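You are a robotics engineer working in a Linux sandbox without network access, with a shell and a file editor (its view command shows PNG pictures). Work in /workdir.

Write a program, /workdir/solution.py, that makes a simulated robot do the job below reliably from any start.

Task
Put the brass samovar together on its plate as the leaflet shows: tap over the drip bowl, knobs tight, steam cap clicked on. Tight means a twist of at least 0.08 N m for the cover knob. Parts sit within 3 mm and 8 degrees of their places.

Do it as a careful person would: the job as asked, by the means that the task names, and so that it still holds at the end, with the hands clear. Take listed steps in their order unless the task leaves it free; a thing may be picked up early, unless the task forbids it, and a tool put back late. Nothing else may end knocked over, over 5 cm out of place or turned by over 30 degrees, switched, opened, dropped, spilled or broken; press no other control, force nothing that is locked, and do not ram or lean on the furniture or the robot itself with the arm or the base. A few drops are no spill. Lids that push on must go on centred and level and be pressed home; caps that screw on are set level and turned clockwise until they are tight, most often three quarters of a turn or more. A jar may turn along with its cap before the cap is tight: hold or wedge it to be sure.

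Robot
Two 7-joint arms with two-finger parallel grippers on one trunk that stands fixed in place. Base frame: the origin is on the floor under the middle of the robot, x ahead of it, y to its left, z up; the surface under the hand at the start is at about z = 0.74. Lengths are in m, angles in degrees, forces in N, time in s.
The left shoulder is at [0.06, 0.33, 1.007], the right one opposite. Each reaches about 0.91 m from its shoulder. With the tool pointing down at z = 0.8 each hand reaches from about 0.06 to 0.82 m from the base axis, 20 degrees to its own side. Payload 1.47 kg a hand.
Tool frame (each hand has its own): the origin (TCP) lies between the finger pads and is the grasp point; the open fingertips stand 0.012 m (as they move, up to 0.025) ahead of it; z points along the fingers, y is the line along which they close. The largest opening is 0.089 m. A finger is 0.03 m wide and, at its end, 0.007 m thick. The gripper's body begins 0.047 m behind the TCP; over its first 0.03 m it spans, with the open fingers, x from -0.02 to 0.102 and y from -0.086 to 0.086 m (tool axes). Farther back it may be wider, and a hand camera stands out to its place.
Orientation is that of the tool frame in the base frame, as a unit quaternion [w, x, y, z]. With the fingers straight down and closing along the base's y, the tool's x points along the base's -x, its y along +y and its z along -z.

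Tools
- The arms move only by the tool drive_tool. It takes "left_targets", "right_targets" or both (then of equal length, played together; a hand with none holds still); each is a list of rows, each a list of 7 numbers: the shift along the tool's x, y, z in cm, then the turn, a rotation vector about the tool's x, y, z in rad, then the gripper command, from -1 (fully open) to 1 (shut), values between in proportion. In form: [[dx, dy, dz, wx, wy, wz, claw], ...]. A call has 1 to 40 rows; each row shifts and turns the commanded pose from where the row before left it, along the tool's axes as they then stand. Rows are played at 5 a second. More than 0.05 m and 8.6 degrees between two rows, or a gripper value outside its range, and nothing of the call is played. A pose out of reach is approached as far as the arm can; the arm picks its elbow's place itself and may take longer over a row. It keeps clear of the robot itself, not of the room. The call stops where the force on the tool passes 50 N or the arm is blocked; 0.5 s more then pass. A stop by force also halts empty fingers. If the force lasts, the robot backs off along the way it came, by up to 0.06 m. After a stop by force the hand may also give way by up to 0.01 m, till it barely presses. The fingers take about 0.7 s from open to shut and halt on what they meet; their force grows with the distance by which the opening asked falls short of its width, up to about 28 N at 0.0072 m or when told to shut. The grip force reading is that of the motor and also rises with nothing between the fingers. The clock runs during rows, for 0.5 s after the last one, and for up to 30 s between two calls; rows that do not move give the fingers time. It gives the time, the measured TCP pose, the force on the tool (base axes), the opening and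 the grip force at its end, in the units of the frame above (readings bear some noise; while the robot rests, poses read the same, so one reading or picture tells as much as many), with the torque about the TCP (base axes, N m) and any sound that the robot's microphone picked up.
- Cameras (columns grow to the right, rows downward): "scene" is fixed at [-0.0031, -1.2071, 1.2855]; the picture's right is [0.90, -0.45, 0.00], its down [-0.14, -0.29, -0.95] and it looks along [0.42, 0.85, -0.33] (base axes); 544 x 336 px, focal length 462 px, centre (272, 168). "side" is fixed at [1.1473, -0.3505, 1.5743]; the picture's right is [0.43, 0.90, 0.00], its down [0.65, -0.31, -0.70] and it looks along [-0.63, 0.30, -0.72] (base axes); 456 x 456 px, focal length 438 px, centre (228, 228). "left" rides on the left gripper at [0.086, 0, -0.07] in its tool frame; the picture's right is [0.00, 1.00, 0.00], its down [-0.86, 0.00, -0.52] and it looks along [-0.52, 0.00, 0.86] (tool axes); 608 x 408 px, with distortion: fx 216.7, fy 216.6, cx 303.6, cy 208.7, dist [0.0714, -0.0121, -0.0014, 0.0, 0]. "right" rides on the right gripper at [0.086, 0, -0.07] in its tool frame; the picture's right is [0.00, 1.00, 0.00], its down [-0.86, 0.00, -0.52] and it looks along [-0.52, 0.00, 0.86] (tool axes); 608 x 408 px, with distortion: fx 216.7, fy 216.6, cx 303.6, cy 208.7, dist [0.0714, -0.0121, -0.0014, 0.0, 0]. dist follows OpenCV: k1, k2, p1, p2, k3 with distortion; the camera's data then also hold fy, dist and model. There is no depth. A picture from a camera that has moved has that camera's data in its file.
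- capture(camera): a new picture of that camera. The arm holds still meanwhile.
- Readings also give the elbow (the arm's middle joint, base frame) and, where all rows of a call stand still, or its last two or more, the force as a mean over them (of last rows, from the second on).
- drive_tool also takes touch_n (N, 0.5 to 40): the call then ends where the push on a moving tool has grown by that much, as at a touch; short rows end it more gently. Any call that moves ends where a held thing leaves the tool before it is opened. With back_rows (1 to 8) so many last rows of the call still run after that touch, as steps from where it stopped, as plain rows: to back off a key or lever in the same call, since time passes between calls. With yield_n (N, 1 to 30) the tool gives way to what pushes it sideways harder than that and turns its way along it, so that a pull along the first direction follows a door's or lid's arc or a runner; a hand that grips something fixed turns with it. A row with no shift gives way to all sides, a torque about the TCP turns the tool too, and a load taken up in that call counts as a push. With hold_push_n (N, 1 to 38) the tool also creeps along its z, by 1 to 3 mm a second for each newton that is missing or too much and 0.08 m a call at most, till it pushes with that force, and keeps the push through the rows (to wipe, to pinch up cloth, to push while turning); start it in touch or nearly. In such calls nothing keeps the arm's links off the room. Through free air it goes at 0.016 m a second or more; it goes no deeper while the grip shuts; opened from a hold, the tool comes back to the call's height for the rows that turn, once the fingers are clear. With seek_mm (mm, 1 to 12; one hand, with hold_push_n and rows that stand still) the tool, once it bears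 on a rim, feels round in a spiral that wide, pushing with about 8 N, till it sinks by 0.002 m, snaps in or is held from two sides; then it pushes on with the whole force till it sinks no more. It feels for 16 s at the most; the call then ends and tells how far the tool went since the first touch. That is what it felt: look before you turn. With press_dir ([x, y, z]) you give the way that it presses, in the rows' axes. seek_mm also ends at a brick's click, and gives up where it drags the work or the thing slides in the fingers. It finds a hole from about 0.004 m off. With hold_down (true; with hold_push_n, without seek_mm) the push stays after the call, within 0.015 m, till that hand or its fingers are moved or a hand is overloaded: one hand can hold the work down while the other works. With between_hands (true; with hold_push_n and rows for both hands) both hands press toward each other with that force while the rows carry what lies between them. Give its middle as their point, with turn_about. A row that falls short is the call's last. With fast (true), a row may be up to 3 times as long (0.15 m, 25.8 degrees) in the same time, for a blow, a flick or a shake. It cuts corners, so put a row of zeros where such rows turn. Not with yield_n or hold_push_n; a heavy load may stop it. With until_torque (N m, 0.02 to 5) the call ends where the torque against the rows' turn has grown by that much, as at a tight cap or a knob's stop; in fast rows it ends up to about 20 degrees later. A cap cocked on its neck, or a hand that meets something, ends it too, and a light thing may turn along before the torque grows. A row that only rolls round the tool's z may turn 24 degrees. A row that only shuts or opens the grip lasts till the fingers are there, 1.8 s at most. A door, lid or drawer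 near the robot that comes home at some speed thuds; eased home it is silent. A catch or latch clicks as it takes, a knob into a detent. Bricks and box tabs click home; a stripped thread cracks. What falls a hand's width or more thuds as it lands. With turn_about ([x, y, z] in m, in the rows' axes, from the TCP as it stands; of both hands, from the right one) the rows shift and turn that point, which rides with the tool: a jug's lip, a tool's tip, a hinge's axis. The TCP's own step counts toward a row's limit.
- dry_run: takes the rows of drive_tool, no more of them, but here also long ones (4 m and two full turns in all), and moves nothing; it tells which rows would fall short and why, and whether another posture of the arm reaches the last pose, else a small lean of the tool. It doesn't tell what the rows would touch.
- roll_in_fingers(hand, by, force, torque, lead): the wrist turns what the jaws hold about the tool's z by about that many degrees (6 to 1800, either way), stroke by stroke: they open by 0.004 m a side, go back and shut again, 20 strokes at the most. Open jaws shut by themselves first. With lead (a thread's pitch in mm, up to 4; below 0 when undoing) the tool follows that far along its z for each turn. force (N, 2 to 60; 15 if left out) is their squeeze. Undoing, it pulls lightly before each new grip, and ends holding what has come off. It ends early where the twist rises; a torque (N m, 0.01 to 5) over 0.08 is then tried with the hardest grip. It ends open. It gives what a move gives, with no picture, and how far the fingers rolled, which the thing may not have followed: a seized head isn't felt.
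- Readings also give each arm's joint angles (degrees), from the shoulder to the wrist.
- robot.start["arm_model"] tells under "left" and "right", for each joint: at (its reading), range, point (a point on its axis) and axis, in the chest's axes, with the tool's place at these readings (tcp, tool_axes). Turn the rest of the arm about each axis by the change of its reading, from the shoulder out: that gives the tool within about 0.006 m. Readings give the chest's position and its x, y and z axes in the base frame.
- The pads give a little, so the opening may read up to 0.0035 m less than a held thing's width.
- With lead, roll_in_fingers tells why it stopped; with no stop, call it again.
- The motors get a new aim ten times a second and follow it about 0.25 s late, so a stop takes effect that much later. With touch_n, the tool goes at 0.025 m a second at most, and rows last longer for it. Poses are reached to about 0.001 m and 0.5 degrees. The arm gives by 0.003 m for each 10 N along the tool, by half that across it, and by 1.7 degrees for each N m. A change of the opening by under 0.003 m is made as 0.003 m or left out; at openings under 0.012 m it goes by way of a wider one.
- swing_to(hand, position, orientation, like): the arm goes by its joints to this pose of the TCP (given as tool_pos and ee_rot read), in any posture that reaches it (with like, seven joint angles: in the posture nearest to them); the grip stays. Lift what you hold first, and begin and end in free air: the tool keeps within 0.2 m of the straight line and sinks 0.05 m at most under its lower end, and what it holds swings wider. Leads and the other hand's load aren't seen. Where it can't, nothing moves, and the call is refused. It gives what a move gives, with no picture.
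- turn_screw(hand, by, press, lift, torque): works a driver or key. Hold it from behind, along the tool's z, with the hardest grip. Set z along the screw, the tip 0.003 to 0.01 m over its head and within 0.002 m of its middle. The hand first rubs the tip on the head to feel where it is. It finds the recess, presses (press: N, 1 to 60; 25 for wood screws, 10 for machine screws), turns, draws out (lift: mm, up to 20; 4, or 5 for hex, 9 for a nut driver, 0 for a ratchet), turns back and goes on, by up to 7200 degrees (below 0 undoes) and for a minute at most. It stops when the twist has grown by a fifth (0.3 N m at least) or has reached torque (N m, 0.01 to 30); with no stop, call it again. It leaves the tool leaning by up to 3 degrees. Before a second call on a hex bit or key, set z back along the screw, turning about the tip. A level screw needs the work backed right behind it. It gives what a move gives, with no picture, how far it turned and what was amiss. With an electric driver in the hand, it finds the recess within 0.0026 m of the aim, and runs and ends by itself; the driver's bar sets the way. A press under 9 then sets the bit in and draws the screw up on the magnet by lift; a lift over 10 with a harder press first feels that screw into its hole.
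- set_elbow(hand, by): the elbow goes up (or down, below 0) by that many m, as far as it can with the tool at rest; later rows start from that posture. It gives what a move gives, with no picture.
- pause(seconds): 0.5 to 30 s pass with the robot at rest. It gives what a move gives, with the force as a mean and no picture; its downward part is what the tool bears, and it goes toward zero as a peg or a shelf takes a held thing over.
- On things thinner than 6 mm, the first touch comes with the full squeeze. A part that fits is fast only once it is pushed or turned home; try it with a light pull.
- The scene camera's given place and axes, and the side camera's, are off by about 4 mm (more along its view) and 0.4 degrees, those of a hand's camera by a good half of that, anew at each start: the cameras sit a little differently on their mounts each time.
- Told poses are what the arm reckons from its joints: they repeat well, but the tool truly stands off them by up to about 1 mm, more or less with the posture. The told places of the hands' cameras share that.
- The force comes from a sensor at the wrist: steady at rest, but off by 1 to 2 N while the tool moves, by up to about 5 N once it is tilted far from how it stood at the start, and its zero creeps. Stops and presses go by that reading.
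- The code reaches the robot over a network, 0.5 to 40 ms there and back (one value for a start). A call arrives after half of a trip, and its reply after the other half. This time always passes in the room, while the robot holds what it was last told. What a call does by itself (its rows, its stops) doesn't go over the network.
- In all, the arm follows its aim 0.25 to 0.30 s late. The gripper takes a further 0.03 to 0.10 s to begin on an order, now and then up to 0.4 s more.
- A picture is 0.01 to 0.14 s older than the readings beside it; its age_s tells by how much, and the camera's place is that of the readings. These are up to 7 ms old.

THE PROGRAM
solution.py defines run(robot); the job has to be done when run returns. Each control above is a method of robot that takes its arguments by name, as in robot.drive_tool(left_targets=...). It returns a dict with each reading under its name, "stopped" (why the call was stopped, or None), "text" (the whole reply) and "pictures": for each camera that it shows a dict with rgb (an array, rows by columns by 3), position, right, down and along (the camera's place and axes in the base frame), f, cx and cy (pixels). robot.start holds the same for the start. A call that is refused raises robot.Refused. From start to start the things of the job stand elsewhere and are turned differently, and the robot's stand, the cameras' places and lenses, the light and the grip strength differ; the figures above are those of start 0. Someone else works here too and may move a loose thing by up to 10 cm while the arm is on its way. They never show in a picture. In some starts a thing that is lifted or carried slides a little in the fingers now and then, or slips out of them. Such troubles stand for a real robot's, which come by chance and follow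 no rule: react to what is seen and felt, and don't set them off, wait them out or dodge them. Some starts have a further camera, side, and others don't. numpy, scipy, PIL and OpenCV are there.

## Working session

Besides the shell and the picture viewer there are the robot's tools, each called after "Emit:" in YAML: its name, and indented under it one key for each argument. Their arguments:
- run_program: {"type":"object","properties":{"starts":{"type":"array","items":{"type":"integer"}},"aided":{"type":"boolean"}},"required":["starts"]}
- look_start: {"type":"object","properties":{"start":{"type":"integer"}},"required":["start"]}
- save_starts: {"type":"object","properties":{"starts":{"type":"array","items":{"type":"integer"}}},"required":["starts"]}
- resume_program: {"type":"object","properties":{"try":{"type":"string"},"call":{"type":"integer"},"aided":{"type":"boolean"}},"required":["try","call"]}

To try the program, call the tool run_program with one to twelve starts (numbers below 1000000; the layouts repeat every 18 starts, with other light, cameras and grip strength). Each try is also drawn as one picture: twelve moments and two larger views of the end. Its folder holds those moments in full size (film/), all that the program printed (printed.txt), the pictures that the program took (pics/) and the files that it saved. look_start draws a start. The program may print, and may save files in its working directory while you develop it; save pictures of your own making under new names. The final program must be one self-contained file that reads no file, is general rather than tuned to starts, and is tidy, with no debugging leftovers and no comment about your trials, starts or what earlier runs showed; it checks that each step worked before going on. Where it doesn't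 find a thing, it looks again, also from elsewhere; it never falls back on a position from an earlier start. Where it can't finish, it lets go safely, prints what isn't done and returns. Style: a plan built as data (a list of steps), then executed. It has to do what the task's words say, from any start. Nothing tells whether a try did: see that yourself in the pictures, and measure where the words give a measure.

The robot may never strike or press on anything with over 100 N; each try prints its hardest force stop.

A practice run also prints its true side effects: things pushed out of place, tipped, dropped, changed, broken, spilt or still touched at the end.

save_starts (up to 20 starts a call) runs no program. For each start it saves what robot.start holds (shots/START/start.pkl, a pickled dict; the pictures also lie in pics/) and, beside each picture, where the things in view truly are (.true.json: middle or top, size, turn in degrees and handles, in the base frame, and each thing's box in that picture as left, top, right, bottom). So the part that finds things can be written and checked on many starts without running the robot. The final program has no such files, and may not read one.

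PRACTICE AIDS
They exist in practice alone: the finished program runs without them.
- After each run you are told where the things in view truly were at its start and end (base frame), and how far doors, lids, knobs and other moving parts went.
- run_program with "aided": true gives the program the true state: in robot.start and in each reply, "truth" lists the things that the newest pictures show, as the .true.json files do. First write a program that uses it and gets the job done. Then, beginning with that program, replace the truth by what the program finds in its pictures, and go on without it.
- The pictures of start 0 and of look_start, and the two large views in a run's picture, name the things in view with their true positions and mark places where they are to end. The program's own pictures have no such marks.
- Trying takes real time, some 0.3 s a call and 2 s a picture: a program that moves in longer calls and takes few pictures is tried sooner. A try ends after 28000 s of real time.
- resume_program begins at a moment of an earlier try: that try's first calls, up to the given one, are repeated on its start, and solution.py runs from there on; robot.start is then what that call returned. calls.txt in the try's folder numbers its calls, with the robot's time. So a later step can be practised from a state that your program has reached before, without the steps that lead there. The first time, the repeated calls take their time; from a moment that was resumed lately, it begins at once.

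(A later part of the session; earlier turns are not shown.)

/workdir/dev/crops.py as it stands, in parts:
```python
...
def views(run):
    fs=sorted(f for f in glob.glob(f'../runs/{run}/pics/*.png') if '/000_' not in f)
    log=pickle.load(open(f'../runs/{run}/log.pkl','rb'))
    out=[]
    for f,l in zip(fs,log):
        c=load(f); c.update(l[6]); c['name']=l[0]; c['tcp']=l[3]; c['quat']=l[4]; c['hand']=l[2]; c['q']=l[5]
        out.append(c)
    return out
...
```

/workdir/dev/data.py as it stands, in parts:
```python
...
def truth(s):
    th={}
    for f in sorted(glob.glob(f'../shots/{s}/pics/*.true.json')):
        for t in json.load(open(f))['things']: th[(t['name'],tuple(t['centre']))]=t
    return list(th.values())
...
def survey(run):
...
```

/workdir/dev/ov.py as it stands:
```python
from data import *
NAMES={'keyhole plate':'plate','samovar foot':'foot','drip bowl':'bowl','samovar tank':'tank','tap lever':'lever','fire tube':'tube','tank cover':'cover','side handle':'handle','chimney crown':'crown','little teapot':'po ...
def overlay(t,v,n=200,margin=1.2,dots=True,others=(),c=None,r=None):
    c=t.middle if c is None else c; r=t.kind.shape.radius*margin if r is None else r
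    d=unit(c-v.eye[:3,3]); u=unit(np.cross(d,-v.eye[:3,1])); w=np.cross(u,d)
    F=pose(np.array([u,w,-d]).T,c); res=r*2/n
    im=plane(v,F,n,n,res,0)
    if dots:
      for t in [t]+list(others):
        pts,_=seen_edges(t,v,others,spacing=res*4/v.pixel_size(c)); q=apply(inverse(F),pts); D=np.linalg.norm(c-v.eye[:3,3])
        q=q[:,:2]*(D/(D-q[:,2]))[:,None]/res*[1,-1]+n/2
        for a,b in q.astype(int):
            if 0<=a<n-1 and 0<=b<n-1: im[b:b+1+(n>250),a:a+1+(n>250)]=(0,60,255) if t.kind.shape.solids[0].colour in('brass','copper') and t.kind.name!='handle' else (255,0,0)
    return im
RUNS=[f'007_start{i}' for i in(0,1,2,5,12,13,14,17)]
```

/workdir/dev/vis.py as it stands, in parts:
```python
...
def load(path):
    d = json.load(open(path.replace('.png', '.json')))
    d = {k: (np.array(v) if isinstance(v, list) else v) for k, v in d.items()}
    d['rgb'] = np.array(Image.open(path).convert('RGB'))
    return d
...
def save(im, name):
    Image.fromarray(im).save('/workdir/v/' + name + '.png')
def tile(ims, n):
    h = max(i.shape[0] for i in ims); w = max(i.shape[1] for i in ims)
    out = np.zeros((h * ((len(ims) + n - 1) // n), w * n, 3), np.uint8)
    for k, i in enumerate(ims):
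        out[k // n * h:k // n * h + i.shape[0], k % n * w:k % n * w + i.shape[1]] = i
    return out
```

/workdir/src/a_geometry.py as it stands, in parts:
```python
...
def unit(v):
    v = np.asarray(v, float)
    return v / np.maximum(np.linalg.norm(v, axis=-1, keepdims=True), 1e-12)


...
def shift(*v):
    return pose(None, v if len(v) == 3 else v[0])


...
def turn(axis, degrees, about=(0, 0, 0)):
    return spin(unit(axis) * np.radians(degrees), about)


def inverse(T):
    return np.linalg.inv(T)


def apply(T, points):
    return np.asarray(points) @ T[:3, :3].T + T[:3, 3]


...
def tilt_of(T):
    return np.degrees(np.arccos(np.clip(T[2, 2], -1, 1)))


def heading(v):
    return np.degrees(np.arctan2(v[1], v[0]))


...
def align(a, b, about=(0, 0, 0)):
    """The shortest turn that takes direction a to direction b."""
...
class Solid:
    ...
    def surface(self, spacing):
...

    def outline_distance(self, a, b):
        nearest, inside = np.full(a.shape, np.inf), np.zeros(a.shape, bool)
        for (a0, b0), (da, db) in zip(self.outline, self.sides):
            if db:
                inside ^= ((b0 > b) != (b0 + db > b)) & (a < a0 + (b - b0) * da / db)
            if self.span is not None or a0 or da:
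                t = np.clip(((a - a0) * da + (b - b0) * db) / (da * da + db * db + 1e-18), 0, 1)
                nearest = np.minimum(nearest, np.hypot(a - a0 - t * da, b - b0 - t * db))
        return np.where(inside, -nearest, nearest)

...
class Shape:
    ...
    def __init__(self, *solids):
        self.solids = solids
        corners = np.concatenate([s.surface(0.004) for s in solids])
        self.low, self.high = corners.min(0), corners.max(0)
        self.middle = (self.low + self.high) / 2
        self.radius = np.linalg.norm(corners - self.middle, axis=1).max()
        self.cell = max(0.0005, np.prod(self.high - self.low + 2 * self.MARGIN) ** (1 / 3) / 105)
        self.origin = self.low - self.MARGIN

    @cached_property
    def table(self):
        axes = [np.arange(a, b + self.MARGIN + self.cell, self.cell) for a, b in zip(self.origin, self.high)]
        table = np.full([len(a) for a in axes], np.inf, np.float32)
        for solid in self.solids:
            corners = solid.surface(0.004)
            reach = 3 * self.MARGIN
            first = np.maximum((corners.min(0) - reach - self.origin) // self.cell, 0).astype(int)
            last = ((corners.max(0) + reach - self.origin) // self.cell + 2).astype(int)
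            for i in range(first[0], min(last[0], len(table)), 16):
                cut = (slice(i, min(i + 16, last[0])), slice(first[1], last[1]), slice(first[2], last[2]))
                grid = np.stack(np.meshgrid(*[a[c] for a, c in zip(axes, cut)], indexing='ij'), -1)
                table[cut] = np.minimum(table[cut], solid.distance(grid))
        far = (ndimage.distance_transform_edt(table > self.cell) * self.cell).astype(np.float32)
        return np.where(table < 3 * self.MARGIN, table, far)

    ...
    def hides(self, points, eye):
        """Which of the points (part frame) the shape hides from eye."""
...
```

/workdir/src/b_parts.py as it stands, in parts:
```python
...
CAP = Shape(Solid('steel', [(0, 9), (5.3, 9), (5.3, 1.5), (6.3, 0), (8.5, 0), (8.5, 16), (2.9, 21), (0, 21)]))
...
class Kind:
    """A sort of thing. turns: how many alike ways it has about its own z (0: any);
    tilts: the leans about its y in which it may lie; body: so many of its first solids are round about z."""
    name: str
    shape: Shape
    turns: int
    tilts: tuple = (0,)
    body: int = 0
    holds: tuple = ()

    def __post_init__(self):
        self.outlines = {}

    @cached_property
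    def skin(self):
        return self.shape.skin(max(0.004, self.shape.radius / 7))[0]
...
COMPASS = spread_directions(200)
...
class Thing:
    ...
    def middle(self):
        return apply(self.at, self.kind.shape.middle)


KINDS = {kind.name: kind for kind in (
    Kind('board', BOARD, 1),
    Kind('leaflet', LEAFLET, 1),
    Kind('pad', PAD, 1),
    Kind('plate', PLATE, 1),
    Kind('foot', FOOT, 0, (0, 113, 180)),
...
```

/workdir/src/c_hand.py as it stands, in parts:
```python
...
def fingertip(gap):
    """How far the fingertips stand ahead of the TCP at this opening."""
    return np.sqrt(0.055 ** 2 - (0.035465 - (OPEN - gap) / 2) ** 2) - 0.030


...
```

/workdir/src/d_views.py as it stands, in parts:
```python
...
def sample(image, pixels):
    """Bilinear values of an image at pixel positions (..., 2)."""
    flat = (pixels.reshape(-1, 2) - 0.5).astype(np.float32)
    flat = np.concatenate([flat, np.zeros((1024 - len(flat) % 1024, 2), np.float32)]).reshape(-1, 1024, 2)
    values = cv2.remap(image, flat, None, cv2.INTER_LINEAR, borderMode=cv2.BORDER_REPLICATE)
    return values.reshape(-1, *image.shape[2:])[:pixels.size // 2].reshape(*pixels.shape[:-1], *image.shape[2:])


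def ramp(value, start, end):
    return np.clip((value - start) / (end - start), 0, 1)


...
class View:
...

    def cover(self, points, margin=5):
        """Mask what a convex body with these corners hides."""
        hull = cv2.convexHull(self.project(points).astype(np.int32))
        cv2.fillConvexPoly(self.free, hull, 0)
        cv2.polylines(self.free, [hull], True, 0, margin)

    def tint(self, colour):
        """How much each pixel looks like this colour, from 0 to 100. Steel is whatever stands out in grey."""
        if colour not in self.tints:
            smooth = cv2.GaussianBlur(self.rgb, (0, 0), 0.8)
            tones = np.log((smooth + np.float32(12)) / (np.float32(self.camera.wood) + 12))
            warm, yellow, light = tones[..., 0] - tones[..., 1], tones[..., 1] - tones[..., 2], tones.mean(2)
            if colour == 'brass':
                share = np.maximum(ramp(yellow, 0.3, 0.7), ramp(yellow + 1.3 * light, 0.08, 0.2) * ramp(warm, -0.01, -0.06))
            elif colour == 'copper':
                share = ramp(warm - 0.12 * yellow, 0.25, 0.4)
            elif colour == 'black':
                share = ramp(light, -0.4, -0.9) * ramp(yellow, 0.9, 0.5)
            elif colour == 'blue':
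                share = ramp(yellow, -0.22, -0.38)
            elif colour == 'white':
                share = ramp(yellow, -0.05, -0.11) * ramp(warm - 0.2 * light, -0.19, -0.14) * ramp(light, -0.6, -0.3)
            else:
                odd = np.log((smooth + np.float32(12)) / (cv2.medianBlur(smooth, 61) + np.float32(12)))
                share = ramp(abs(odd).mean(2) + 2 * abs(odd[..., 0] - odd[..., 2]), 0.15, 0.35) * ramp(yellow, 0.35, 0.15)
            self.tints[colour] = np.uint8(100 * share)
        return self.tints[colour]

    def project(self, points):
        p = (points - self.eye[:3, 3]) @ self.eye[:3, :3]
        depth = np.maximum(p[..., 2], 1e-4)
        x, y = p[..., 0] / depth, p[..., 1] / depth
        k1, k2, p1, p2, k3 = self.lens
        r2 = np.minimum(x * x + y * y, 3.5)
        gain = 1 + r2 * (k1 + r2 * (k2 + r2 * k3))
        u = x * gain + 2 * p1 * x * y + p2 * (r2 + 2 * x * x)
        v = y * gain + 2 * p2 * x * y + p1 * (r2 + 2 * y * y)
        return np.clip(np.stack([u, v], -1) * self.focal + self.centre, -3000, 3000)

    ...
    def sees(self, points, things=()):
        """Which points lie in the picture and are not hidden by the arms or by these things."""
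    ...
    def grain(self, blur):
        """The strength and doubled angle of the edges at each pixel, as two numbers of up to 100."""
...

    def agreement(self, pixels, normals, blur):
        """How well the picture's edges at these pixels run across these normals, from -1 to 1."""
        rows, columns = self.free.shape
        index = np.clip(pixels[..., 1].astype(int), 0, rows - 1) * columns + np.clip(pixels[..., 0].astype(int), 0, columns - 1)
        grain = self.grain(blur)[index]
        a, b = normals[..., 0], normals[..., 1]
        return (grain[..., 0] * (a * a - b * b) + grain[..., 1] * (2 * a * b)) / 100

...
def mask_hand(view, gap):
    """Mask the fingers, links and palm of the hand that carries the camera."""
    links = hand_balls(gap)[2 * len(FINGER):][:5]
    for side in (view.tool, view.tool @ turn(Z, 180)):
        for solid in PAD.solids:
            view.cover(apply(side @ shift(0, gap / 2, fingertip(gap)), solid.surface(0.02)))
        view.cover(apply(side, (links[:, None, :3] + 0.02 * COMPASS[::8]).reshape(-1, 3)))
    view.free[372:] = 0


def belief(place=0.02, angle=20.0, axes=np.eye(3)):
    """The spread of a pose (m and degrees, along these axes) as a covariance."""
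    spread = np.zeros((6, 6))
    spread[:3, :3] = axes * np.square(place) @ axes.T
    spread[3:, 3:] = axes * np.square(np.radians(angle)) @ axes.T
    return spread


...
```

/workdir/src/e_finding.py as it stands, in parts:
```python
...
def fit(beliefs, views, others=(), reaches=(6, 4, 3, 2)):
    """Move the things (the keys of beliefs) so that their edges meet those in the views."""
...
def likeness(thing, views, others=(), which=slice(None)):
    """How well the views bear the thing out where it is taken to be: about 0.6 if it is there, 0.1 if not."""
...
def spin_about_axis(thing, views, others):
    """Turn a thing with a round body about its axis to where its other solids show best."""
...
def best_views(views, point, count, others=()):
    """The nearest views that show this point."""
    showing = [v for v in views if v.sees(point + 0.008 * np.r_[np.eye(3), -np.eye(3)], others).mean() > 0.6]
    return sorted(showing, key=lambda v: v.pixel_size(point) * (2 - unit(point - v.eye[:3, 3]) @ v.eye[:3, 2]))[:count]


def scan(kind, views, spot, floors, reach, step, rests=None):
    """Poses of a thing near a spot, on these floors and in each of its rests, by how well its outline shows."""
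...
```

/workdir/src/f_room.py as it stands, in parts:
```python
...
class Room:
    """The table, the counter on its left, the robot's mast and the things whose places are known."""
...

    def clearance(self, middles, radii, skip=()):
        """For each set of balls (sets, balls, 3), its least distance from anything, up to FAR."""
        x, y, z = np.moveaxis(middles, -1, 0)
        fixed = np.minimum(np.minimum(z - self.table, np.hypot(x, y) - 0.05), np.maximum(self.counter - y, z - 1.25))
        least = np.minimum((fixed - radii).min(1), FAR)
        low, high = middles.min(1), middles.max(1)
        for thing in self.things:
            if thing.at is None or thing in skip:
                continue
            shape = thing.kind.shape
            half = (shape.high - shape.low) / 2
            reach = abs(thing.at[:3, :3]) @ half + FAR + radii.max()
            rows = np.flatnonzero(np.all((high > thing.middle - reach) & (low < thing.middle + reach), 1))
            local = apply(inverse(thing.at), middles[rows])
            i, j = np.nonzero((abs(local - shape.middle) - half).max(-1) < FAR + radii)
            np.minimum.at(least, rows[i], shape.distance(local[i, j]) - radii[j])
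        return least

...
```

```bash
cd /workdir; python3 - <<'E'
p='src/d_views.py'; s=open(p).read()
a=s.index('    def tint(self'); b=s.index('    def project(self')
s=s[:a]+'''    def tint(self, colour):
        """How much each pixel looks like this colour, from 0 to 100. Steel is whatever stands out in grey."""
        if colour not in self.tints:
            smooth = cv2.GaussianBlur(self.rgb, (0, 0), 0.8)
            tones = np.log((smooth + np.float32(12)) / (np.float32(self.camera.wood) + 12))
            warm, yellow, light = tones[..., 0] - tones[..., 1], tones[..., 1] - tones[..., 2], tones.mean(2)
            around = cv2.resize(cv2.medianBlur(smooth[::4, ::4], 21), self.free.shape[::-1])
            odd = np.log((smooth + np.float32(12)) / (around + np.float32(12)))
            share = {
                'brass': lambda: np.maximum(ramp(yellow, 0.3, 0.7), ramp(odd.mean(2), 0.05, 0.15) * ramp(yellow, -0.1, 0)),
                'copper': lambda: ramp(warm - 0.12 * yellow, 0.25, 0.4),
                'black': lambda: ramp(odd.mean(2), -0.25, -0.7) * ramp(yellow, 0.9, 0.5),
                'blue': lambda: ramp(yellow, -0.22, -0.38),
                'white': lambda: ramp(yellow, -0.03, -0.1) * ramp(warm - 0.2 * light, -0.19, -0.14) * ramp(light, -0.6, -0.3),
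                'steel': lambda: ramp(abs(odd).max(2), 0.13, 0.3) * ramp(yellow, 0.3, 0.1)}[colour]()
            self.tints[colour] = np.uint8(100 * share)
        return self.tints[colour]

'''+s[b:]
open(p,'w').write(s)
p='src/b_parts.py'; s=open(p).read()
s=s.replace("    name: str\n    shape: Shape\n    turns: int\n","    name: str\n    shape: Shape\n    cue: str\n    turns: int\n")
s=s.replace('''    """A sort of thing. turns:''','''    """A sort of thing. cue: the colour that gives it away; turns:''')
for n,c in dict(board='wood',leaflet='white',pad='black',plate='steel',foot='brass',bowl='brass',tank='brass',handle='black',lever='brass',tube='copper',cover='brass',cap='steel',knob='black',crown='brass',pot='blue',lid='blue').items():
    s=s.replace(f"Kind('{n}', {n.upper()}, ",f"Kind('{n}', {n.upper()}, '{c}', ")
open(p,'w').write(s)
E
cat >> src/e_finding.py <<'E'


def coverage(thing, views, others=()):
    """How well the thing's silhouette coincides with what shows its colours nearby, from 0 to 1."""
    shape, back = thing.kind.shape, inverse(thing.at)
    grid = np.array([(a, b, 0) for a in range(-12, 13) for b in range(-12, 13) if a * a + b * b < 150]) * shape.radius / 10
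    others = [t for t in others if t is not thing and t.at is not None and t.kind.cue != 'wood']
    both, either = 0, 20
    for view in views:
        eye = view.eye[:3, 3]
        points = apply(align(Z, thing.middle - eye), grid) + thing.middle
        points += unit(points - eye) * shape.radius
        points = points[view.sees(points, others)]
        inside = shape.hides(apply(back, points), apply(back, eye))
        colours = {solid.colour for solid in shape.solids[:thing.kind.body or None]}
        tint = np.max([sample(view.tint(colour), view.project(points)) for colour in colours], 0) / 100
        both, either = both + tint[inside].sum(), either + inside.sum() + tint[~inside].sum()
    return both / either


def cue_map(kind, views, points, others):
    """For each of these places (rows, columns, 3), how much of the kind's cue the views agree to see there."""
    total, weight = np.zeros(points.shape[:2]), np.full(points.shape[:2], 1e-6)
    for view in views:
        tint, free = view.tint(kind.cue).copy(), view.free.copy()
        for thing in others:
            if thing.at is not None and thing.kind.cue != 'wood':
                for solid in thing.kind.shape.solids:
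                    fill_hull(free, view.project(apply(thing.at, solid.corners)), 5)
        pixels = view.project(points)
        share = sample(free * np.float32(1), pixels) * np.linalg.norm(points - view.eye[:3, 3], axis=2) ** -3
        total, weight = total + share * np.sqrt(sample(tint, pixels) / 100 + 0.01), weight + share
    return (total / (weight + 5)) ** 2


def spots(kind, views, low, high, others, count):
    """The likeliest places for a thing of this kind between two corners."""
    step = max(0.002, kind.shape.radius / 10)
    xs, ys = np.arange(low[0], high[0], step), np.arange(low[1], high[1], step)
    points = np.stack(np.meshgrid(xs, ys, [0.0], indexing='ij'), -1)[:, :, 0]
    own = np.concatenate([solid.corners for solid in kind.shape.solids if solid.colour == kind.cue])
    size = np.sort(np.ptp(own, axis=0))[1] / step / 3
    heights = {round(float(apply(rest, own)[:, 2].mean() - apply(rest, kind.skin)[:, 2].min()), 2) for rest in kind.rests}
    strength = np.zeros(points.shape[:2])
    for height in heights:
        seen = cue_map(kind, views, points + Z * ((low[2] + high[2]) / 2 + height), others)
        strength = np.maximum(strength, ndimage.gaussian_filter(seen, size) - 0.7 * ndimage.gaussian_filter(seen, 2.5 * size))
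    peaks = np.argwhere((strength == ndimage.maximum_filter(strength, int(3 * size) + 1)) & (strength > 0.02))
    return [points[i, j] + Z * high[2] for i, j in sorted(peaks, key=lambda peak: -strength[tuple(peak)])[:count]]
E
python3 - <<'E'
p='/workdir/src/d_views.py'; s=open(p).read()
a=s.index('    def cover(self'); b=s.index('    def tint(self')
s=s[:a]+s[b:]
s=s.replace('def ramp(','''def fill_hull(mask, pixels, margin):
    hull = cv2.convexHull(pixels.astype(np.int32))
    cv2.fillConvexPoly(mask, hull, 0)
    cv2.polylines(mask, [hull], True, 0, margin)


def ramp(''')
s=s.replace("view.cover(apply(side @ shift(0, gap / 2, fingertip(gap)), solid.surface(0.02)))","fill_hull(view.free, view.project(apply(side @ shift(0, gap / 2, fingertip(gap)), solid.corners)), 4)")
s=s.replace("view.cover(apply(side, (links[:, None, :3] + 0.02 * COMPASS[::8]).reshape(-1, 3)))","fill_hull(view.free, view.project(apply(side, (links[:, None, :3] + 0.017 * COMPASS[::8]).reshape(-1, 3))), 4)")
open(p,'w').write(s)
p='/workdir/src/a_geometry.py'; s=open(p).read()
s=s.replace('''    def outline_distance(''','''    @cached_property
    def corners(self):
        """Points whose convex hull is that of the solid."""
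        thirds = np.arange(24) * np.pi / 12 if self.span is None else (0.0, 1.0)
        side, third = np.array(list(product(range(len(self.sides)), thirds))).T
        return self.points(side.astype(int), 0 * side, third)

    def outline_distance(''')
s=s.replace("corners = np.concatenate([s.surface(0.004) for s in solids])","corners = np.concatenate([s.corners for s in solids])")
s=s.replace('''            corners = solid.surface(0.004)
            reach''','''            corners = solid.corners
            reach''')
open(p,'w').write(s)
E
cd dev; cat > d2.py <<'E'
from ov import *
import sys
ims=[]
for run in RUNS:
    V,th=survey(run); t0=time.time()
    pl=[t for t in th if t['name']=='keyhole plate'][0]; b=np.array([pl['centre'][0]-.002,pl['centre'][1],.752])
    for h in('left','right'):
        c=[]
        for v in V:
            if v.hand==h:
                p=b+np.random.uniform(-1,1,(300,3))*(.16,.43,0); c.append(sample(v.rgb,v.project(p[v.sees(p)])))
        [v for v in V if v.hand==h][0].camera.wood=np.median(np.concatenate(c),0)
    P=[Thing(n,KINDS[n],a) for n,a in pickle.load(open('poses.pkl','rb'))[run]]
    done=[t for t in P if t.name=='plate']+[Thing('l',KINDS['leaflet'],shift(b+(.32,-.27,-.012)))]; line=''
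    for n in 'tank pot tube cover foot bowl crown lid handle lever knob cap'.split():
        S=spots(KINDS[n],[v for v in V if v.tag!='start'],b+(-.22,-.56,-.012),b+(.38,.62,0),done,12)
        for t in P:
            if t.name==n:
                d=[np.linalg.norm((s-t.middle)[:2]) for s in S]; k=[i for i,x in enumerate(d) if x<t.kind.shape.radius*1.1]
                line+=f' {n} '+(f'#{k[0]} {d[k[0]]/t.kind.shape.radius:.1f}' if k else 'MISS')
        done+=[t for t in P if t.name==n]
    print(run[4:],round(time.time()-t0),line)
E
python3 d2.py
```

```text
start0 6  tank #0 0.2 pot #1 0.2 tube #0 0.1 cover #1 0.4 foot #0 0.0 bowl #0 0.2 crown #2 0.1 lid #0 0.1 handle #6 0.8 handle #2 0.6 lever #6 0.1 knob #0 0.1 knob #1 0.2 cap #9 0.4
start1 3  tank #0 0.3 pot #1 0.3 tube #0 0.1 cover #2 0.4 foot #1 0.2 bowl #0 0.2 crown #2 0.0 lid #0 0.1 handle #0 0.6 handle MISS lever #4 0.2 knob #2 0.1 knob #3 0.3 cap #7 0.2
start2 3  tank #0 0.2 pot #0 0.2 tube #0 0.2 cover #1 0.3 foot #0 0.1 bowl #0 0.1 crown #1 0.1 lid #0 0.1 handle #10 0.6 handle #9 0.5 lever #4 0.0 knob #0 0.2 knob #2 0.4 cap #6 0.2
start5 3  tank #0 0.2 pot #1 0.2 tube #0 0.4 cover #1 0.3 foot #0 0.1 bowl #0 0.2 crown #2 0.1 lid #0 0.1 handle #3 0.5 handle #1 0.6 lever #5 0.2 knob #4 0.3 knob #0 0.1 cap #4 0.5
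start12 3  tank #0 0.3 pot #0 0.1 tube #0 0.1 cover #2 0.4 foot #0 0.2 bowl #1 0.2 crown #0 0.1 lid #0 0.1 handle #6 0.4 handle #2 0.7 lever #7 0.5 knob #0 0.4 knob #1 0.1 cap MISS
start13 3  tank #0 0.2 pot #0 0.2 tube #0 0.1 cover #1 0.5 foot #0 0.2 bowl #0 0.1 crown #1 0.1 lid #0 0.0 handle MISS handle #5 0.6 lever #8 0.3 knob #0 0.2 knob #1 0.2 cap #4 0.0
start14 3  tank #0 0.2 pot #1 0.2 tube #0 0.1 cover #2 0.4 foot #0 0.3 bowl #1 0.3 crown #4 0.1 lid #0 0.2 handle #4 0.7 handle #1 0.6 lever #6 0.4 knob #0 0.2 knob #1 0.1 cap #9 1.0
start17 3  tank #0 0.1 pot #1 0.2 tube #0 0.1 cover #1 0.4 foot #0 0.3 bowl #0 0.1 crown #3 0.2 lid #0 0.1 handle #10 0.7 handle #3 0.5 lever #4 0.1 knob #1 0.5 knob #0 0.5 cap MISS
```

```bash
cd /workdir/dev; cat > d3.py <<'E'
from ov import *
ims=[]
def busy(v):
    g=np.linalg.norm(v.grain(0).astype(np.float32),axis=1).reshape(v.free.shape)
    return np.uint8(100*ramp(cv2.GaussianBlur(g,(0,0),2.0),10,40))
for run in [RUNS[k] for k in (1,4,7)]:
    V,th=survey(run); t0=time.time()
    pl=[t for t in th if t['name']=='keyhole plate'][0]; b=np.array([pl['centre'][0]-.002,pl['centre'][1],.752])
    for h in('left','right'):
        c=[]
        for v in V:
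            if v.hand==h:
                p=b+np.random.uniform(-1,1,(300,3))*(.16,.43,0); c.append(sample(v.rgb,v.project(p[v.sees(p)])))
        [v for v in V if v.hand==h][0].camera.wood=np.median(np.concatenate(c),0)
    P=[Thing(n,KINDS[n],a) for n,a in pickle.load(open('poses.pkl','rb'))[run]]
    done=[t for t in P if t.kind.shape.radius>.028 and t.name not in('handle','lever')]+[Thing('l',KINDS['leaflet'],shift(b+(.32,-.27,-.012)))]
    xs,ys=np.arange(.38,-.24,-.002),np.arange(.64,-.58,-.002)
    pts=np.stack(np.meshgrid(xs,ys,[0.004],indexing='ij'),-1)[:,:,0]+b
    V=[v for v in V if v.tag!='start']
    for v in V: v.tints['busy']=busy(v)
    row=[]
    for c in('black','steel','busy'):
        k=Kind('x',CAP,c,0); m=cue_map(k,V,pts,done); im=np.dstack([np.uint8(m*255)]*3).copy()
        for t in P:
            if t not in done: cv2.circle(im,(int((b[1]+.64-t.middle[1])/.002),int((b[0]+.38-t.middle[0])/.002)),18,(255,0,0) if t.name=='cap' else (0,255,0),1)
        ims.append(im)
save(tile(ims,3),'c1')
E
python3 d3.py
```

```text
(no output)
```

View /workdir/v/c1.png

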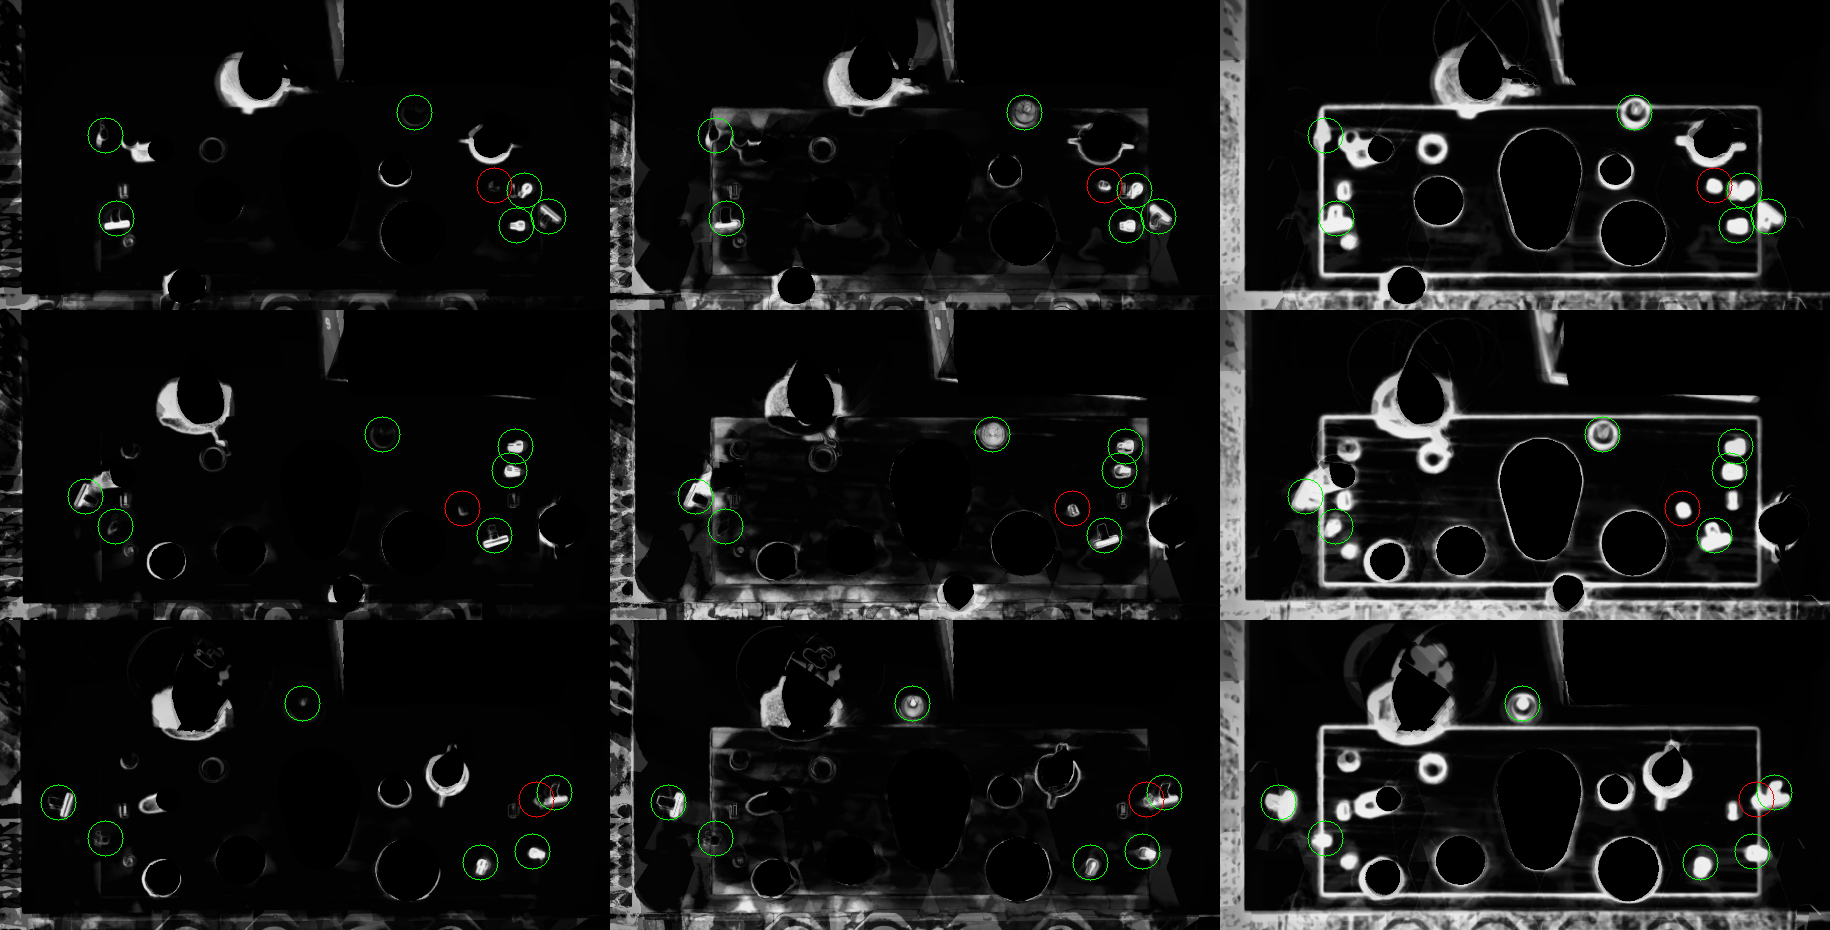

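```bash
cd /workdir; python3 - <<'E'
p='src/d_views.py'; s=open(p).read()
s=s.replace('''    def agreement(self''','''    @cached_property
    def bustle(self):
        """How thickly edges lie about each pixel, from 0 to 100."""
        strength = np.linalg.norm(self.grain(0).astype(np.float32), axis=1).reshape(self.free.shape)
        return np.uint8(100 * ramp(cv2.GaussianBlur(strength, (0, 0), 2), 10, 40))

    def agreement(self''')
open(p,'w').write(s)
p='src/e_finding.py'; s=open(p).read()
s=s[:s.index('def cue_map')]+'''def cue_maps(kind, views, points, others):
    """At each of these places (..., 3), how much of the kind's cue the views agree to see, apart from known things."""
    total, weight = np.zeros(points.shape[:-1]), np.full(points.shape[:-1], 5.0)
    for view in views:
        cue, free = view.tint(kind.cue) / np.float32(100), view.free.copy()
        if kind.shape.radius < 0.033:
            cue = (0.3 + 0.7 * cue) * view.bustle / 100
        for thing in others:
            for solid in thing.kind.shape.solids[thing.kind.cue == 'wood':]:
                fill_hull(free, view.project(apply(thing.at, solid.corners)), 4)
        pixels = view.project(points)
        share = sample(free, pixels) * np.linalg.norm(points - view.eye[:3, 3], axis=-1) ** -3
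        total, weight = total + share * np.sqrt(sample(cue, pixels) + 0.01), weight + share
    return (total / weight) ** 2


def spots(kind, views, low, high, others, count):
    """The likeliest places for a thing of this kind between two corners."""
    step = max(0.002, kind.shape.radius / 10)
    own = np.concatenate([solid.corners for solid in kind.shape.solids if solid.colour == kind.cue])
    heights = {round(apply(rest, own)[:, 2].mean() - apply(rest, kind.skin)[:, 2].min(), 2) for rest in kind.rests}
    axes = np.arange(low[0], high[0], step), np.arange(low[1], high[1], step), np.array([*heights]) + (low[2] + high[2]) / 2
    points = np.stack(np.meshgrid(*axes, indexing='ij'), -1)
    seen, size = cue_maps(kind, views, points, others), np.ptp(own, axis=0)[:2].mean() / step / 3.5 * np.array([1, 1, 0])
    strength = (ndimage.gaussian_filter(seen, size) - 0.5 * ndimage.gaussian_filter(seen, 2.5 * size)).max(2)
    found, places = [], points[:, :, 0]
    while len(found) < count and strength.max() > 0.04:
        found.append(places[np.unravel_index(strength.argmax(), strength.shape)])
        strength[np.linalg.norm(places - found[-1], axis=2) < max(0.015, kind.shape.radius)] = 0
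    return found
'''
open(p,'w').write(s)
E
git init -q . 2>/dev/null; mv src/f_room.py src/e_room.py; mv src/e_finding.py src/f_finding.py
cat >> src/f_finding.py <<'E'


def squared_up(thing):
    """The thing's pose set exactly upright or on its side where it nearly is, and whether that was so."""
    axis = thing.at[:3, 2]
    if axis[2] > 0.995:
        return align(axis, Z, thing.middle) @ thing.at, True
    if abs(axis[2]) < 0.1 and not thing.kind.turns:
        return align(axis, axis * (1, 1, 0), thing.middle) @ thing.at, True
    return thing.at, False


def refine(thing, views, room):
    """Fit a loose thing to the views, at first freely and then as it rests on what is below it."""
    others = room.known(thing)
    fit({thing: belief(0.01, 15)}, views, others)
    if thing.kind.body:
        spin_about_axis(thing, views[:2], others)
    thing.at, square = squared_up(thing)
    drop = room.drop(thing)
    resting = abs(drop) < 0.005
    thing.at = shift(-Z * drop * resting) @ thing.at
    fit({thing: belief((0.003, 0.003, 0.0003 if resting else 0.003), (0.5, 0.5, 5) if square and resting else 4)},
        views, others, (3, 2, 2))


def merit(thing, views, room):
    """How sure it is that a loose thing lies just there: over 0.5 if so."""
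    others = room.known(thing)
    misfit = max(abs(room.drop(thing)) - 0.003, 0)
    return 0.7 * likeness(thing, views, others) + 0.5 * coverage(thing, views, others) - min(30 * misfit, 0.3)


def distinct(found, kind, count):
    """The first few of these scored poses that differ from each other."""
    chosen = []
    for _, at in found:
        marks = apply(at, [kind.shape.middle + Z * kind.shape.radius * side for side in (-1, 1)]
                      + [kind.shape.middle + X * kind.shape.radius * (kind.turns == 1 and not kind.body)])
        if all(np.linalg.norm(marks - other, axis=1).max() > 0.5 * kind.shape.radius for _, other in chosen):
            chosen.append((at, marks))
        if len(chosen) == count:
            break
    return [at for at, _ in chosen]


def identify(thing, views, places, room, reach):
    """The best pose for a loose thing near one of these places, and its merit."""
    kind, others, found = thing.kind, room.known(thing), []
    for place in places:
        seeing = best_views(views, place, 4, others)
        poses = scan(kind, seeing, place, room.floors(place, reach), reach, max(0.002, kind.shape.radius / 14))
        for at in distinct(poses, kind, 1 + 8 // len(places)):
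            trial = Thing(thing.name, kind, at)
            score = next(score for score, other in poses if other is at)
            found.append((score + 0.3 * coverage(trial, seeing[:2], others) - 20 * max(-room.drop(trial) - 0.003, 0), at))
    best = 0, None
    for at in distinct(sorted(found, key=lambda pair: -pair[0]), kind, 6):
        trial = Thing(thing.name, kind, at)
        seeing = best_views(views, trial.middle, 5, others)
        refine(trial, seeing, room)
        best = max(best, (merit(trial, seeing, room), trial.at), key=lambda pair: pair[0])
    return best


def search(thing, views, room, low, high):
    """The best pose for a loose thing between two corners, and its merit."""
    radius = thing.kind.shape.radius
    places = spots(thing.kind, views, low, high, room.known(thing), 6 if radius > 0.033 else 20)
    return identify(thing, views, places, room, max(0.01, 0.6 * radius)) if places else (0, None)


def search_fixture(thing, views, low, high, yaws, others=()):
    """Find a thing that stands upright at a known height between two corners; its likeness."""
    kind, found = thing.kind, []
    rests = np.array([turn(Z, yaw) for yaw in yaws])
    for x, y in product(*[np.arange(a + 0.025, b + 0.025, 0.05) for a, b in zip(low[:2], high[:2])]):
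        found += scan(kind, views, np.array([x, y]), [low[2]], 0.036, 0.006, rests)[:1]
    trials = [Thing(thing.name, kind, at) for _, at in sorted(found, key=lambda pair: -pair[0])[:4]]
    for trial in trials:
        fit({trial: belief((0.01, 0.01, 0.0003), (0.05, 0.05, 4))}, views, others, (8, 6, 4, 3, 2))
    thing.at = max(trials, key=lambda trial: likeness(trial, views, others)).at
    return likeness(thing, views, others)
E
python3 - <<'E'
p='/workdir/src/e_room.py'; s=open(p).read()
s=s.replace('''    def clearance(self, middles''','''    def known(self, but=None):
        """The things whose places are known, apart from one and from stand-ins of it."""
        return [t for t in self.things if t.at is not None and (but is None or t.name != but.name)]

    def drop(self, thing):
        """How far a thing is from what would bear it; below 0 where it overlaps that."""
        skin = apply(thing.at, thing.kind.skin)[None]
        return self.clearance(skin, np.zeros(skin.shape[1]), [t for t in self.things if t.name == thing.name])[0]

    def floors(self, place, reach):
        """The heights at which something near this place may rest."""
        around = np.array([(x, y, 0) for x in (-1, 1) for y in (-1, 1)]) * (reach + 0.01) + (*place[:2], self.table + 0.008)
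        on_board = self.clearance(around[:, None], np.zeros(1)) < 0
        return sorted({self.table + 0.012 * on for on in on_board})

    def clearance(self, middles''')
open(p,'w').write(s)
E
cd dev; cat > d2.py <<'E'
from ov import *
import sys
RUNS=[r for r in sorted(os.listdir('../runs')) if os.path.exists(f'../runs/{r}/log.pkl') and r[:3] in sys.argv[1].split(',') and (len(sys.argv)<3 or r.split('start')[1] in sys.argv[2].split(','))]
out=pickle.load(open('poses.pkl','rb')); ims=[]
for run in RUNS:
    V,th=survey(run); t0=time.time(); room=Room()
    far=[v for v in V if v.tag in('start','high')]
    pl=Thing('plate',KINDS['plate']); l=search_fixture(pl,far,(.4,-.15,.752),(.72,.2),(-6,0,6))
    pt=[t for t in th if t['name']=='keyhole plate'][0]; line=f'{run[4:]} plate {l:.2f} {np.linalg.norm(pl.middle-pt["centre"])*1000:.1f} t{time.time()-t0:.0f}'
    bd=Thing('board',KINDS['board'],pl.at@shift(-.05,0,0)); V=[v for v in V if v.tag!='start']
    fit({bd:belief((.005,.005,.0003),(.02,.02,1))},V,[],(6,3,2)); b=bd.at[:3,3]; room.counter=b[1]+.62
    lf=Thing('leaflet',KINDS['leaflet']); l=search_fixture(lf,[v for v in V if v.tag!='near'],b+(.26,-.33,-.012),b+(.38,-.2,0),range(-15,16,5))
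    line+=f' leaflet {l:.2f} {np.round(lf.at[:2,3]-b[:2],3)} {heading(lf.at[:3,0]):.0f} t{time.time()-t0:.0f}'; room.things=[bd,pl,lf]
    for h in('left','right'):
        c=[]
        for v in V:
            if v.hand==h:
                p=b+np.random.uniform(-1,1,(300,3))*(.16,.43,0); c.append(sample(v.rgb,v.project(p[v.sees(p)])))
        [v for v in V if v.hand==h][0].camera.wood=np.median(np.concatenate(c),0)
    for i,n in enumerate('tank pot tube cover foot bowl crown lid handle handle lever knob knob cap'.split()):
        x=Thing(n+str(i),KINDS[n]); m,x.at=search(x,V,room,b+(-.2,-.55,-.012),b+(.38,.56,0))
        if x.at is None: line+=f' {n} NONE |'; continue
        room.things.append(x); t=min([t for t in th if NAMES.get(t['name'])==n],key=lambda t:np.linalg.norm(x.middle-t['centre']))
        e=np.linalg.norm(x.middle-t['centre'])*1000; dt=tilt_of(x.at)-t['tilt']
        line+=f" {n} {m:.2f}"+(f" !{e:.1f}mm {dt:.0f}d" if e>2.5 or abs(dt)>5 else '')
        if e>3.5 or abs(dt)>8: ims.append(overlay(x,best_views(V,x.middle,1)[0],margin=2))
    out[run]=[(t.kind.name,t.at) for t in room.things]; print(line,f't{time.time()-t0:.0f}',flush=True)
pickle.dump(out,open('poses.pkl','wb'))
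if ims: save(tile(ims,7),'o1')
E
python3 d2.py 007
```

```text
start0 plate 0.59 1.6 t2 leaflet 0.54 [ 0.313 -0.285] -8 t2 tank 0.85 pot 0.66 tube 0.85 cover 0.71 foot 0.79 bowl 0.84 crown 0.62 lid 0.75 handle 0.77 handle 0.71 lever 0.68 knob 0.72 knob 0.70 cap 0.39 !552.3mm 44d t70
start1 plate 0.54 2.2 t1 leaflet 0.53 [ 0.337 -0.249] 2 t1 tank 0.79 !54.0mm 0d pot 0.73 tube 0.86 cover 0.61 foot 0.80 bowl 0.82 crown 0.59 lid 0.81 handle 0.75 handle 0.64 lever 0.51 knob 0.79 knob 0.75 cap 0.59 t60
start12 plate 0.62 1.7 t1 leaflet 0.55 [ 0.334 -0.24 ] -6 t2 tank 0.80 pot 0.73 tube 0.94 cover 0.74 foot 0.81 bowl 0.83 crown 0.86 lid 0.65 handle 0.83 handle 0.61 lever 0.41 knob 0.77 knob 0.72 cap 0.56 t63
start13 plate 0.58 1.8 t1 leaflet 0.59 [ 0.335 -0.227] 3 t2 tank 0.80 pot 0.67 tube 0.81 cover 0.72 foot 0.80 bowl 0.78 crown 0.68 lid 0.70 handle 0.73 handle 0.52 lever 0.61 knob 0.71 knob 0.63 cap 0.58 t61
start14 plate 0.55 1.6 t1 leaflet 0.62 [ 0.312 -0.281] -1 t1 tank 0.69 pot 0.64 tube 0.90 cover 0.62 foot 0.78 bowl 0.81 crown 0.54 !431.7mm 80d lid 0.68 handle 0.82 handle 0.58 lever 0.56 knob 0.67 knob 0.58 !5.9mm 84d cap 0.51 !3.3mm 16d t55
start17 plate 0.63 2.4 t1 leaflet 0.66 [ 0.337 -0.268] 2 t2 tank 0.83 pot 0.62 tube 0.89 cover 0.66 foot 0.80 bowl 0.79 crown 0.60 lid 0.70 handle 0.79 handle 0.74 lever 0.50 knob 0.63 knob 0.61 !9.9mm -82d cap 0.55 !669.6mm 40d t59
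start2 plate 0.61 1.7 t1 leaflet 0.60 [ 0.314 -0.282] 6 t1 tank 0.85 pot 0.64 tube 0.88 cover 0.65 foot 0.85 bowl 0.81 crown 0.67 lid 0.66 handle 0.72 handle 0.60 lever 0.66 knob 0.65 knob 0.50 !6.2mm 87d cap 0.58 t60
start5 plate 0.62 1.7 t1 leaflet 0.53 [ 0.323 -0.298] -3 t1 tank 0.77 pot 0.61 tube 0.83 cover 0.74 foot 0.76 bowl 0.84 crown 0.66 lid 0.70 handle 0.76 handle 0.65 lever 0.51 knob 0.60 !8.0mm 81d knob 0.58 !681.6mm -25d cap 0.58 !137.3mm -21d t63
```

View /workdir/v/o1.png

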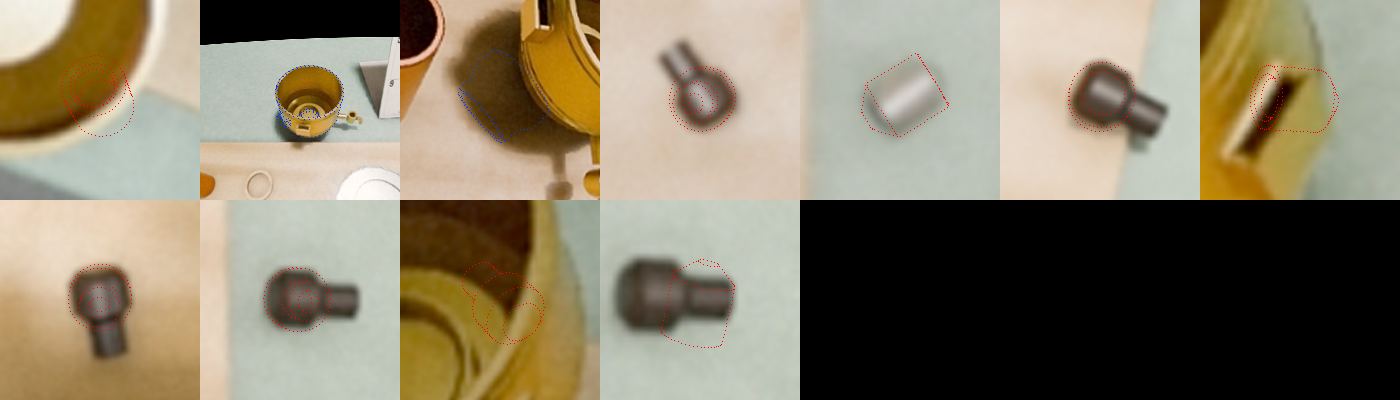

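```bash
cd /workdir/dev; python3 -m cProfile -o prof.out d2.py 007 14 >/dev/null; python3 -c "
import pstats; pstats.Stats('prof.out').sort_stats('cumtime').print_stats(28)" | cut -c1-150 | tail -30; python3 - <<'E'
from ov import *
for s in range(18):
    print(s,[(NAMES[t['name']],t['tilt'],t['foot_top_z'][0]) for t in truth(s) if NAMES.get(t['name']) in('knob','cap','lever')])
E
```

```text
    463/1    0.005    0.000   81.186   81.186 {built-in method builtins.exec}
        1    0.002    0.002   81.186   81.186 d2.py:1(<module>)
       14    0.001    0.000   77.196    5.514 /workdir/src/f_finding.py:206(search)
       14    0.015    0.001   69.072    4.934 /workdir/src/f_finding.py:187(identify)
      235    9.374    0.040   36.485    0.155 /workdir/src/f_finding.py:67(scan)
       84    0.003    0.000   23.471    0.279 /workdir/src/f_finding.py:153(refine)
     4950    0.158    0.000   22.880    0.005 /workdir/src/f_finding.py:3(seen_edges)
    69258    4.628    0.000   20.397    0.000 /workdir/src/a_geometry.py:265(hides)
   106944    2.732    0.000   17.205    0.000 /workdir/src/a_geometry.py:246(distance)
    63353   12.477    0.000   17.080    0.000 /workdir/src/d_views.py:110(agreement)
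     5920    0.119    0.000   15.800    0.003 /workdir/src/a_geometry.py:283(edges)
      177    0.107    0.001   15.505    0.088 /workdir/src/f_finding.py:14(fit)
     9693    0.650    0.000   14.314    0.001 /workdir/src/d_views.py:77(sees)
     1264    0.012    0.000   11.035    0.009 /workdir/src/f_finding.py:43(likeness)
6918/4936    0.006    0.000    9.602    0.002 {built-in method builtins.max}
       18    0.003    0.000    9.019    0.501 /workdir/src/f_finding.py:52(spin_about_axis)
     1170    0.001    0.000    8.985    0.008 /workdir/src/f_finding.py:58(<lambda>)
       14    0.155    0.011    8.124    0.580 /workdir/src/f_finding.py:127(spots)
   153375    5.747    0.000    7.332    0.000 /workdir/src/d_views.py:61(project)
    26057    0.216    0.000    7.068    0.000 /workdir/src/a_geometry.py:161(edges)
   889252    6.825    0.000    6.825    0.000 {method 'reduce' of 'numpy.ufunc' objects}
    63353    0.447    0.000    5.809    0.000 /workdir/src/d_views.py:118(normals)
    26057    1.498    0.000    5.124    0.000 /workdir/src/a_geometry.py:137(edge_samples)
   106944    5.080    0.000    5.080    0.000 {built-in method scipy.ndimage._nd_image.geometric_transform}


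0 [('lever', 0, 0.74), ('knob', 90, 0.752), ('knob', 90, 0.738), ('cap', 90, 0.752)]
1 [('lever', 0, 0.752), ('knob', 90, 0.749), ('knob', 90, 0.75), ('cap', 90, 0.75)]
2 [('lever', 0, 0.752), ('knob', 90, 0.75), ('knob', 90, 0.74), ('cap', 90, 0.75)]
3 [('lever', 0, 0.752), ('knob', 90, 0.74), ('knob', 90, 0.74), ('cap', 90, 0.752)]
4 [('lever', 0, 0.74), ('knob', 90, 0.752), ('knob', 90, 0.749), ('cap', 90, 0.75)]
5 [('lever', 0, 0.752), ('knob', 90, 0.739), ('knob', 90, 0.74), ('cap', 90, 0.75)]
6 [('lever', 0, 0.752), ('knob', 90, 0.752), ('knob', 90, 0.74), ('cap', 90, 0.74)]
7 [('lever', 0, 0.74), ('knob', 90, 0.74), ('knob', 90, 0.748), ('cap', 90, 0.75)]
8 [('lever', 0, 0.752), ('knob', 90, 0.752), ('knob', 90, 0.752), ('cap', 90, 0.752)]
9 [('lever', 0, 0.74), ('knob', 90, 0.75), ('knob', 90, 0.74), ('cap', 90, 0.75)]
10 [('lever', 0, 0.74), ('knob', 90, 0.748), ('knob', 90, 0.75), ('cap', 90, 0.75)]
11 [('lever', 0, 0.752), ('knob', 90, 0.748), ('knob', 90, 0.751), ('cap', 90, 0.75)]
12 [('lever', 0, 0.752), ('knob', 90, 0.748), ('knob', 90, 0.751), ('cap', 90, 0.75)]
13 [('lever', 0, 0.752), ('knob', 90, 0.748), ('knob', 90, 0.749), ('cap', 90, 0.75)]
14 [('lever', 0, 0.752), ('knob', 90, 0.752), ('knob', 90, 0.751), ('cap', 90, 0.74)]
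15 [('lever', 0, 0.752), ('knob', 90, 0.737), ('knob', 90, 0.748), ('cap', 90, 0.75)]
16 [('lever', 0, 0.752), ('knob', 90, 0.752), ('knob', 90, 0.752), ('cap', 90, 0.752)]
17 [('lever', 0, 0.752), ('knob', 90, 0.752), ('knob', 90, 0.752), ('cap', 90, 0.752)]
```

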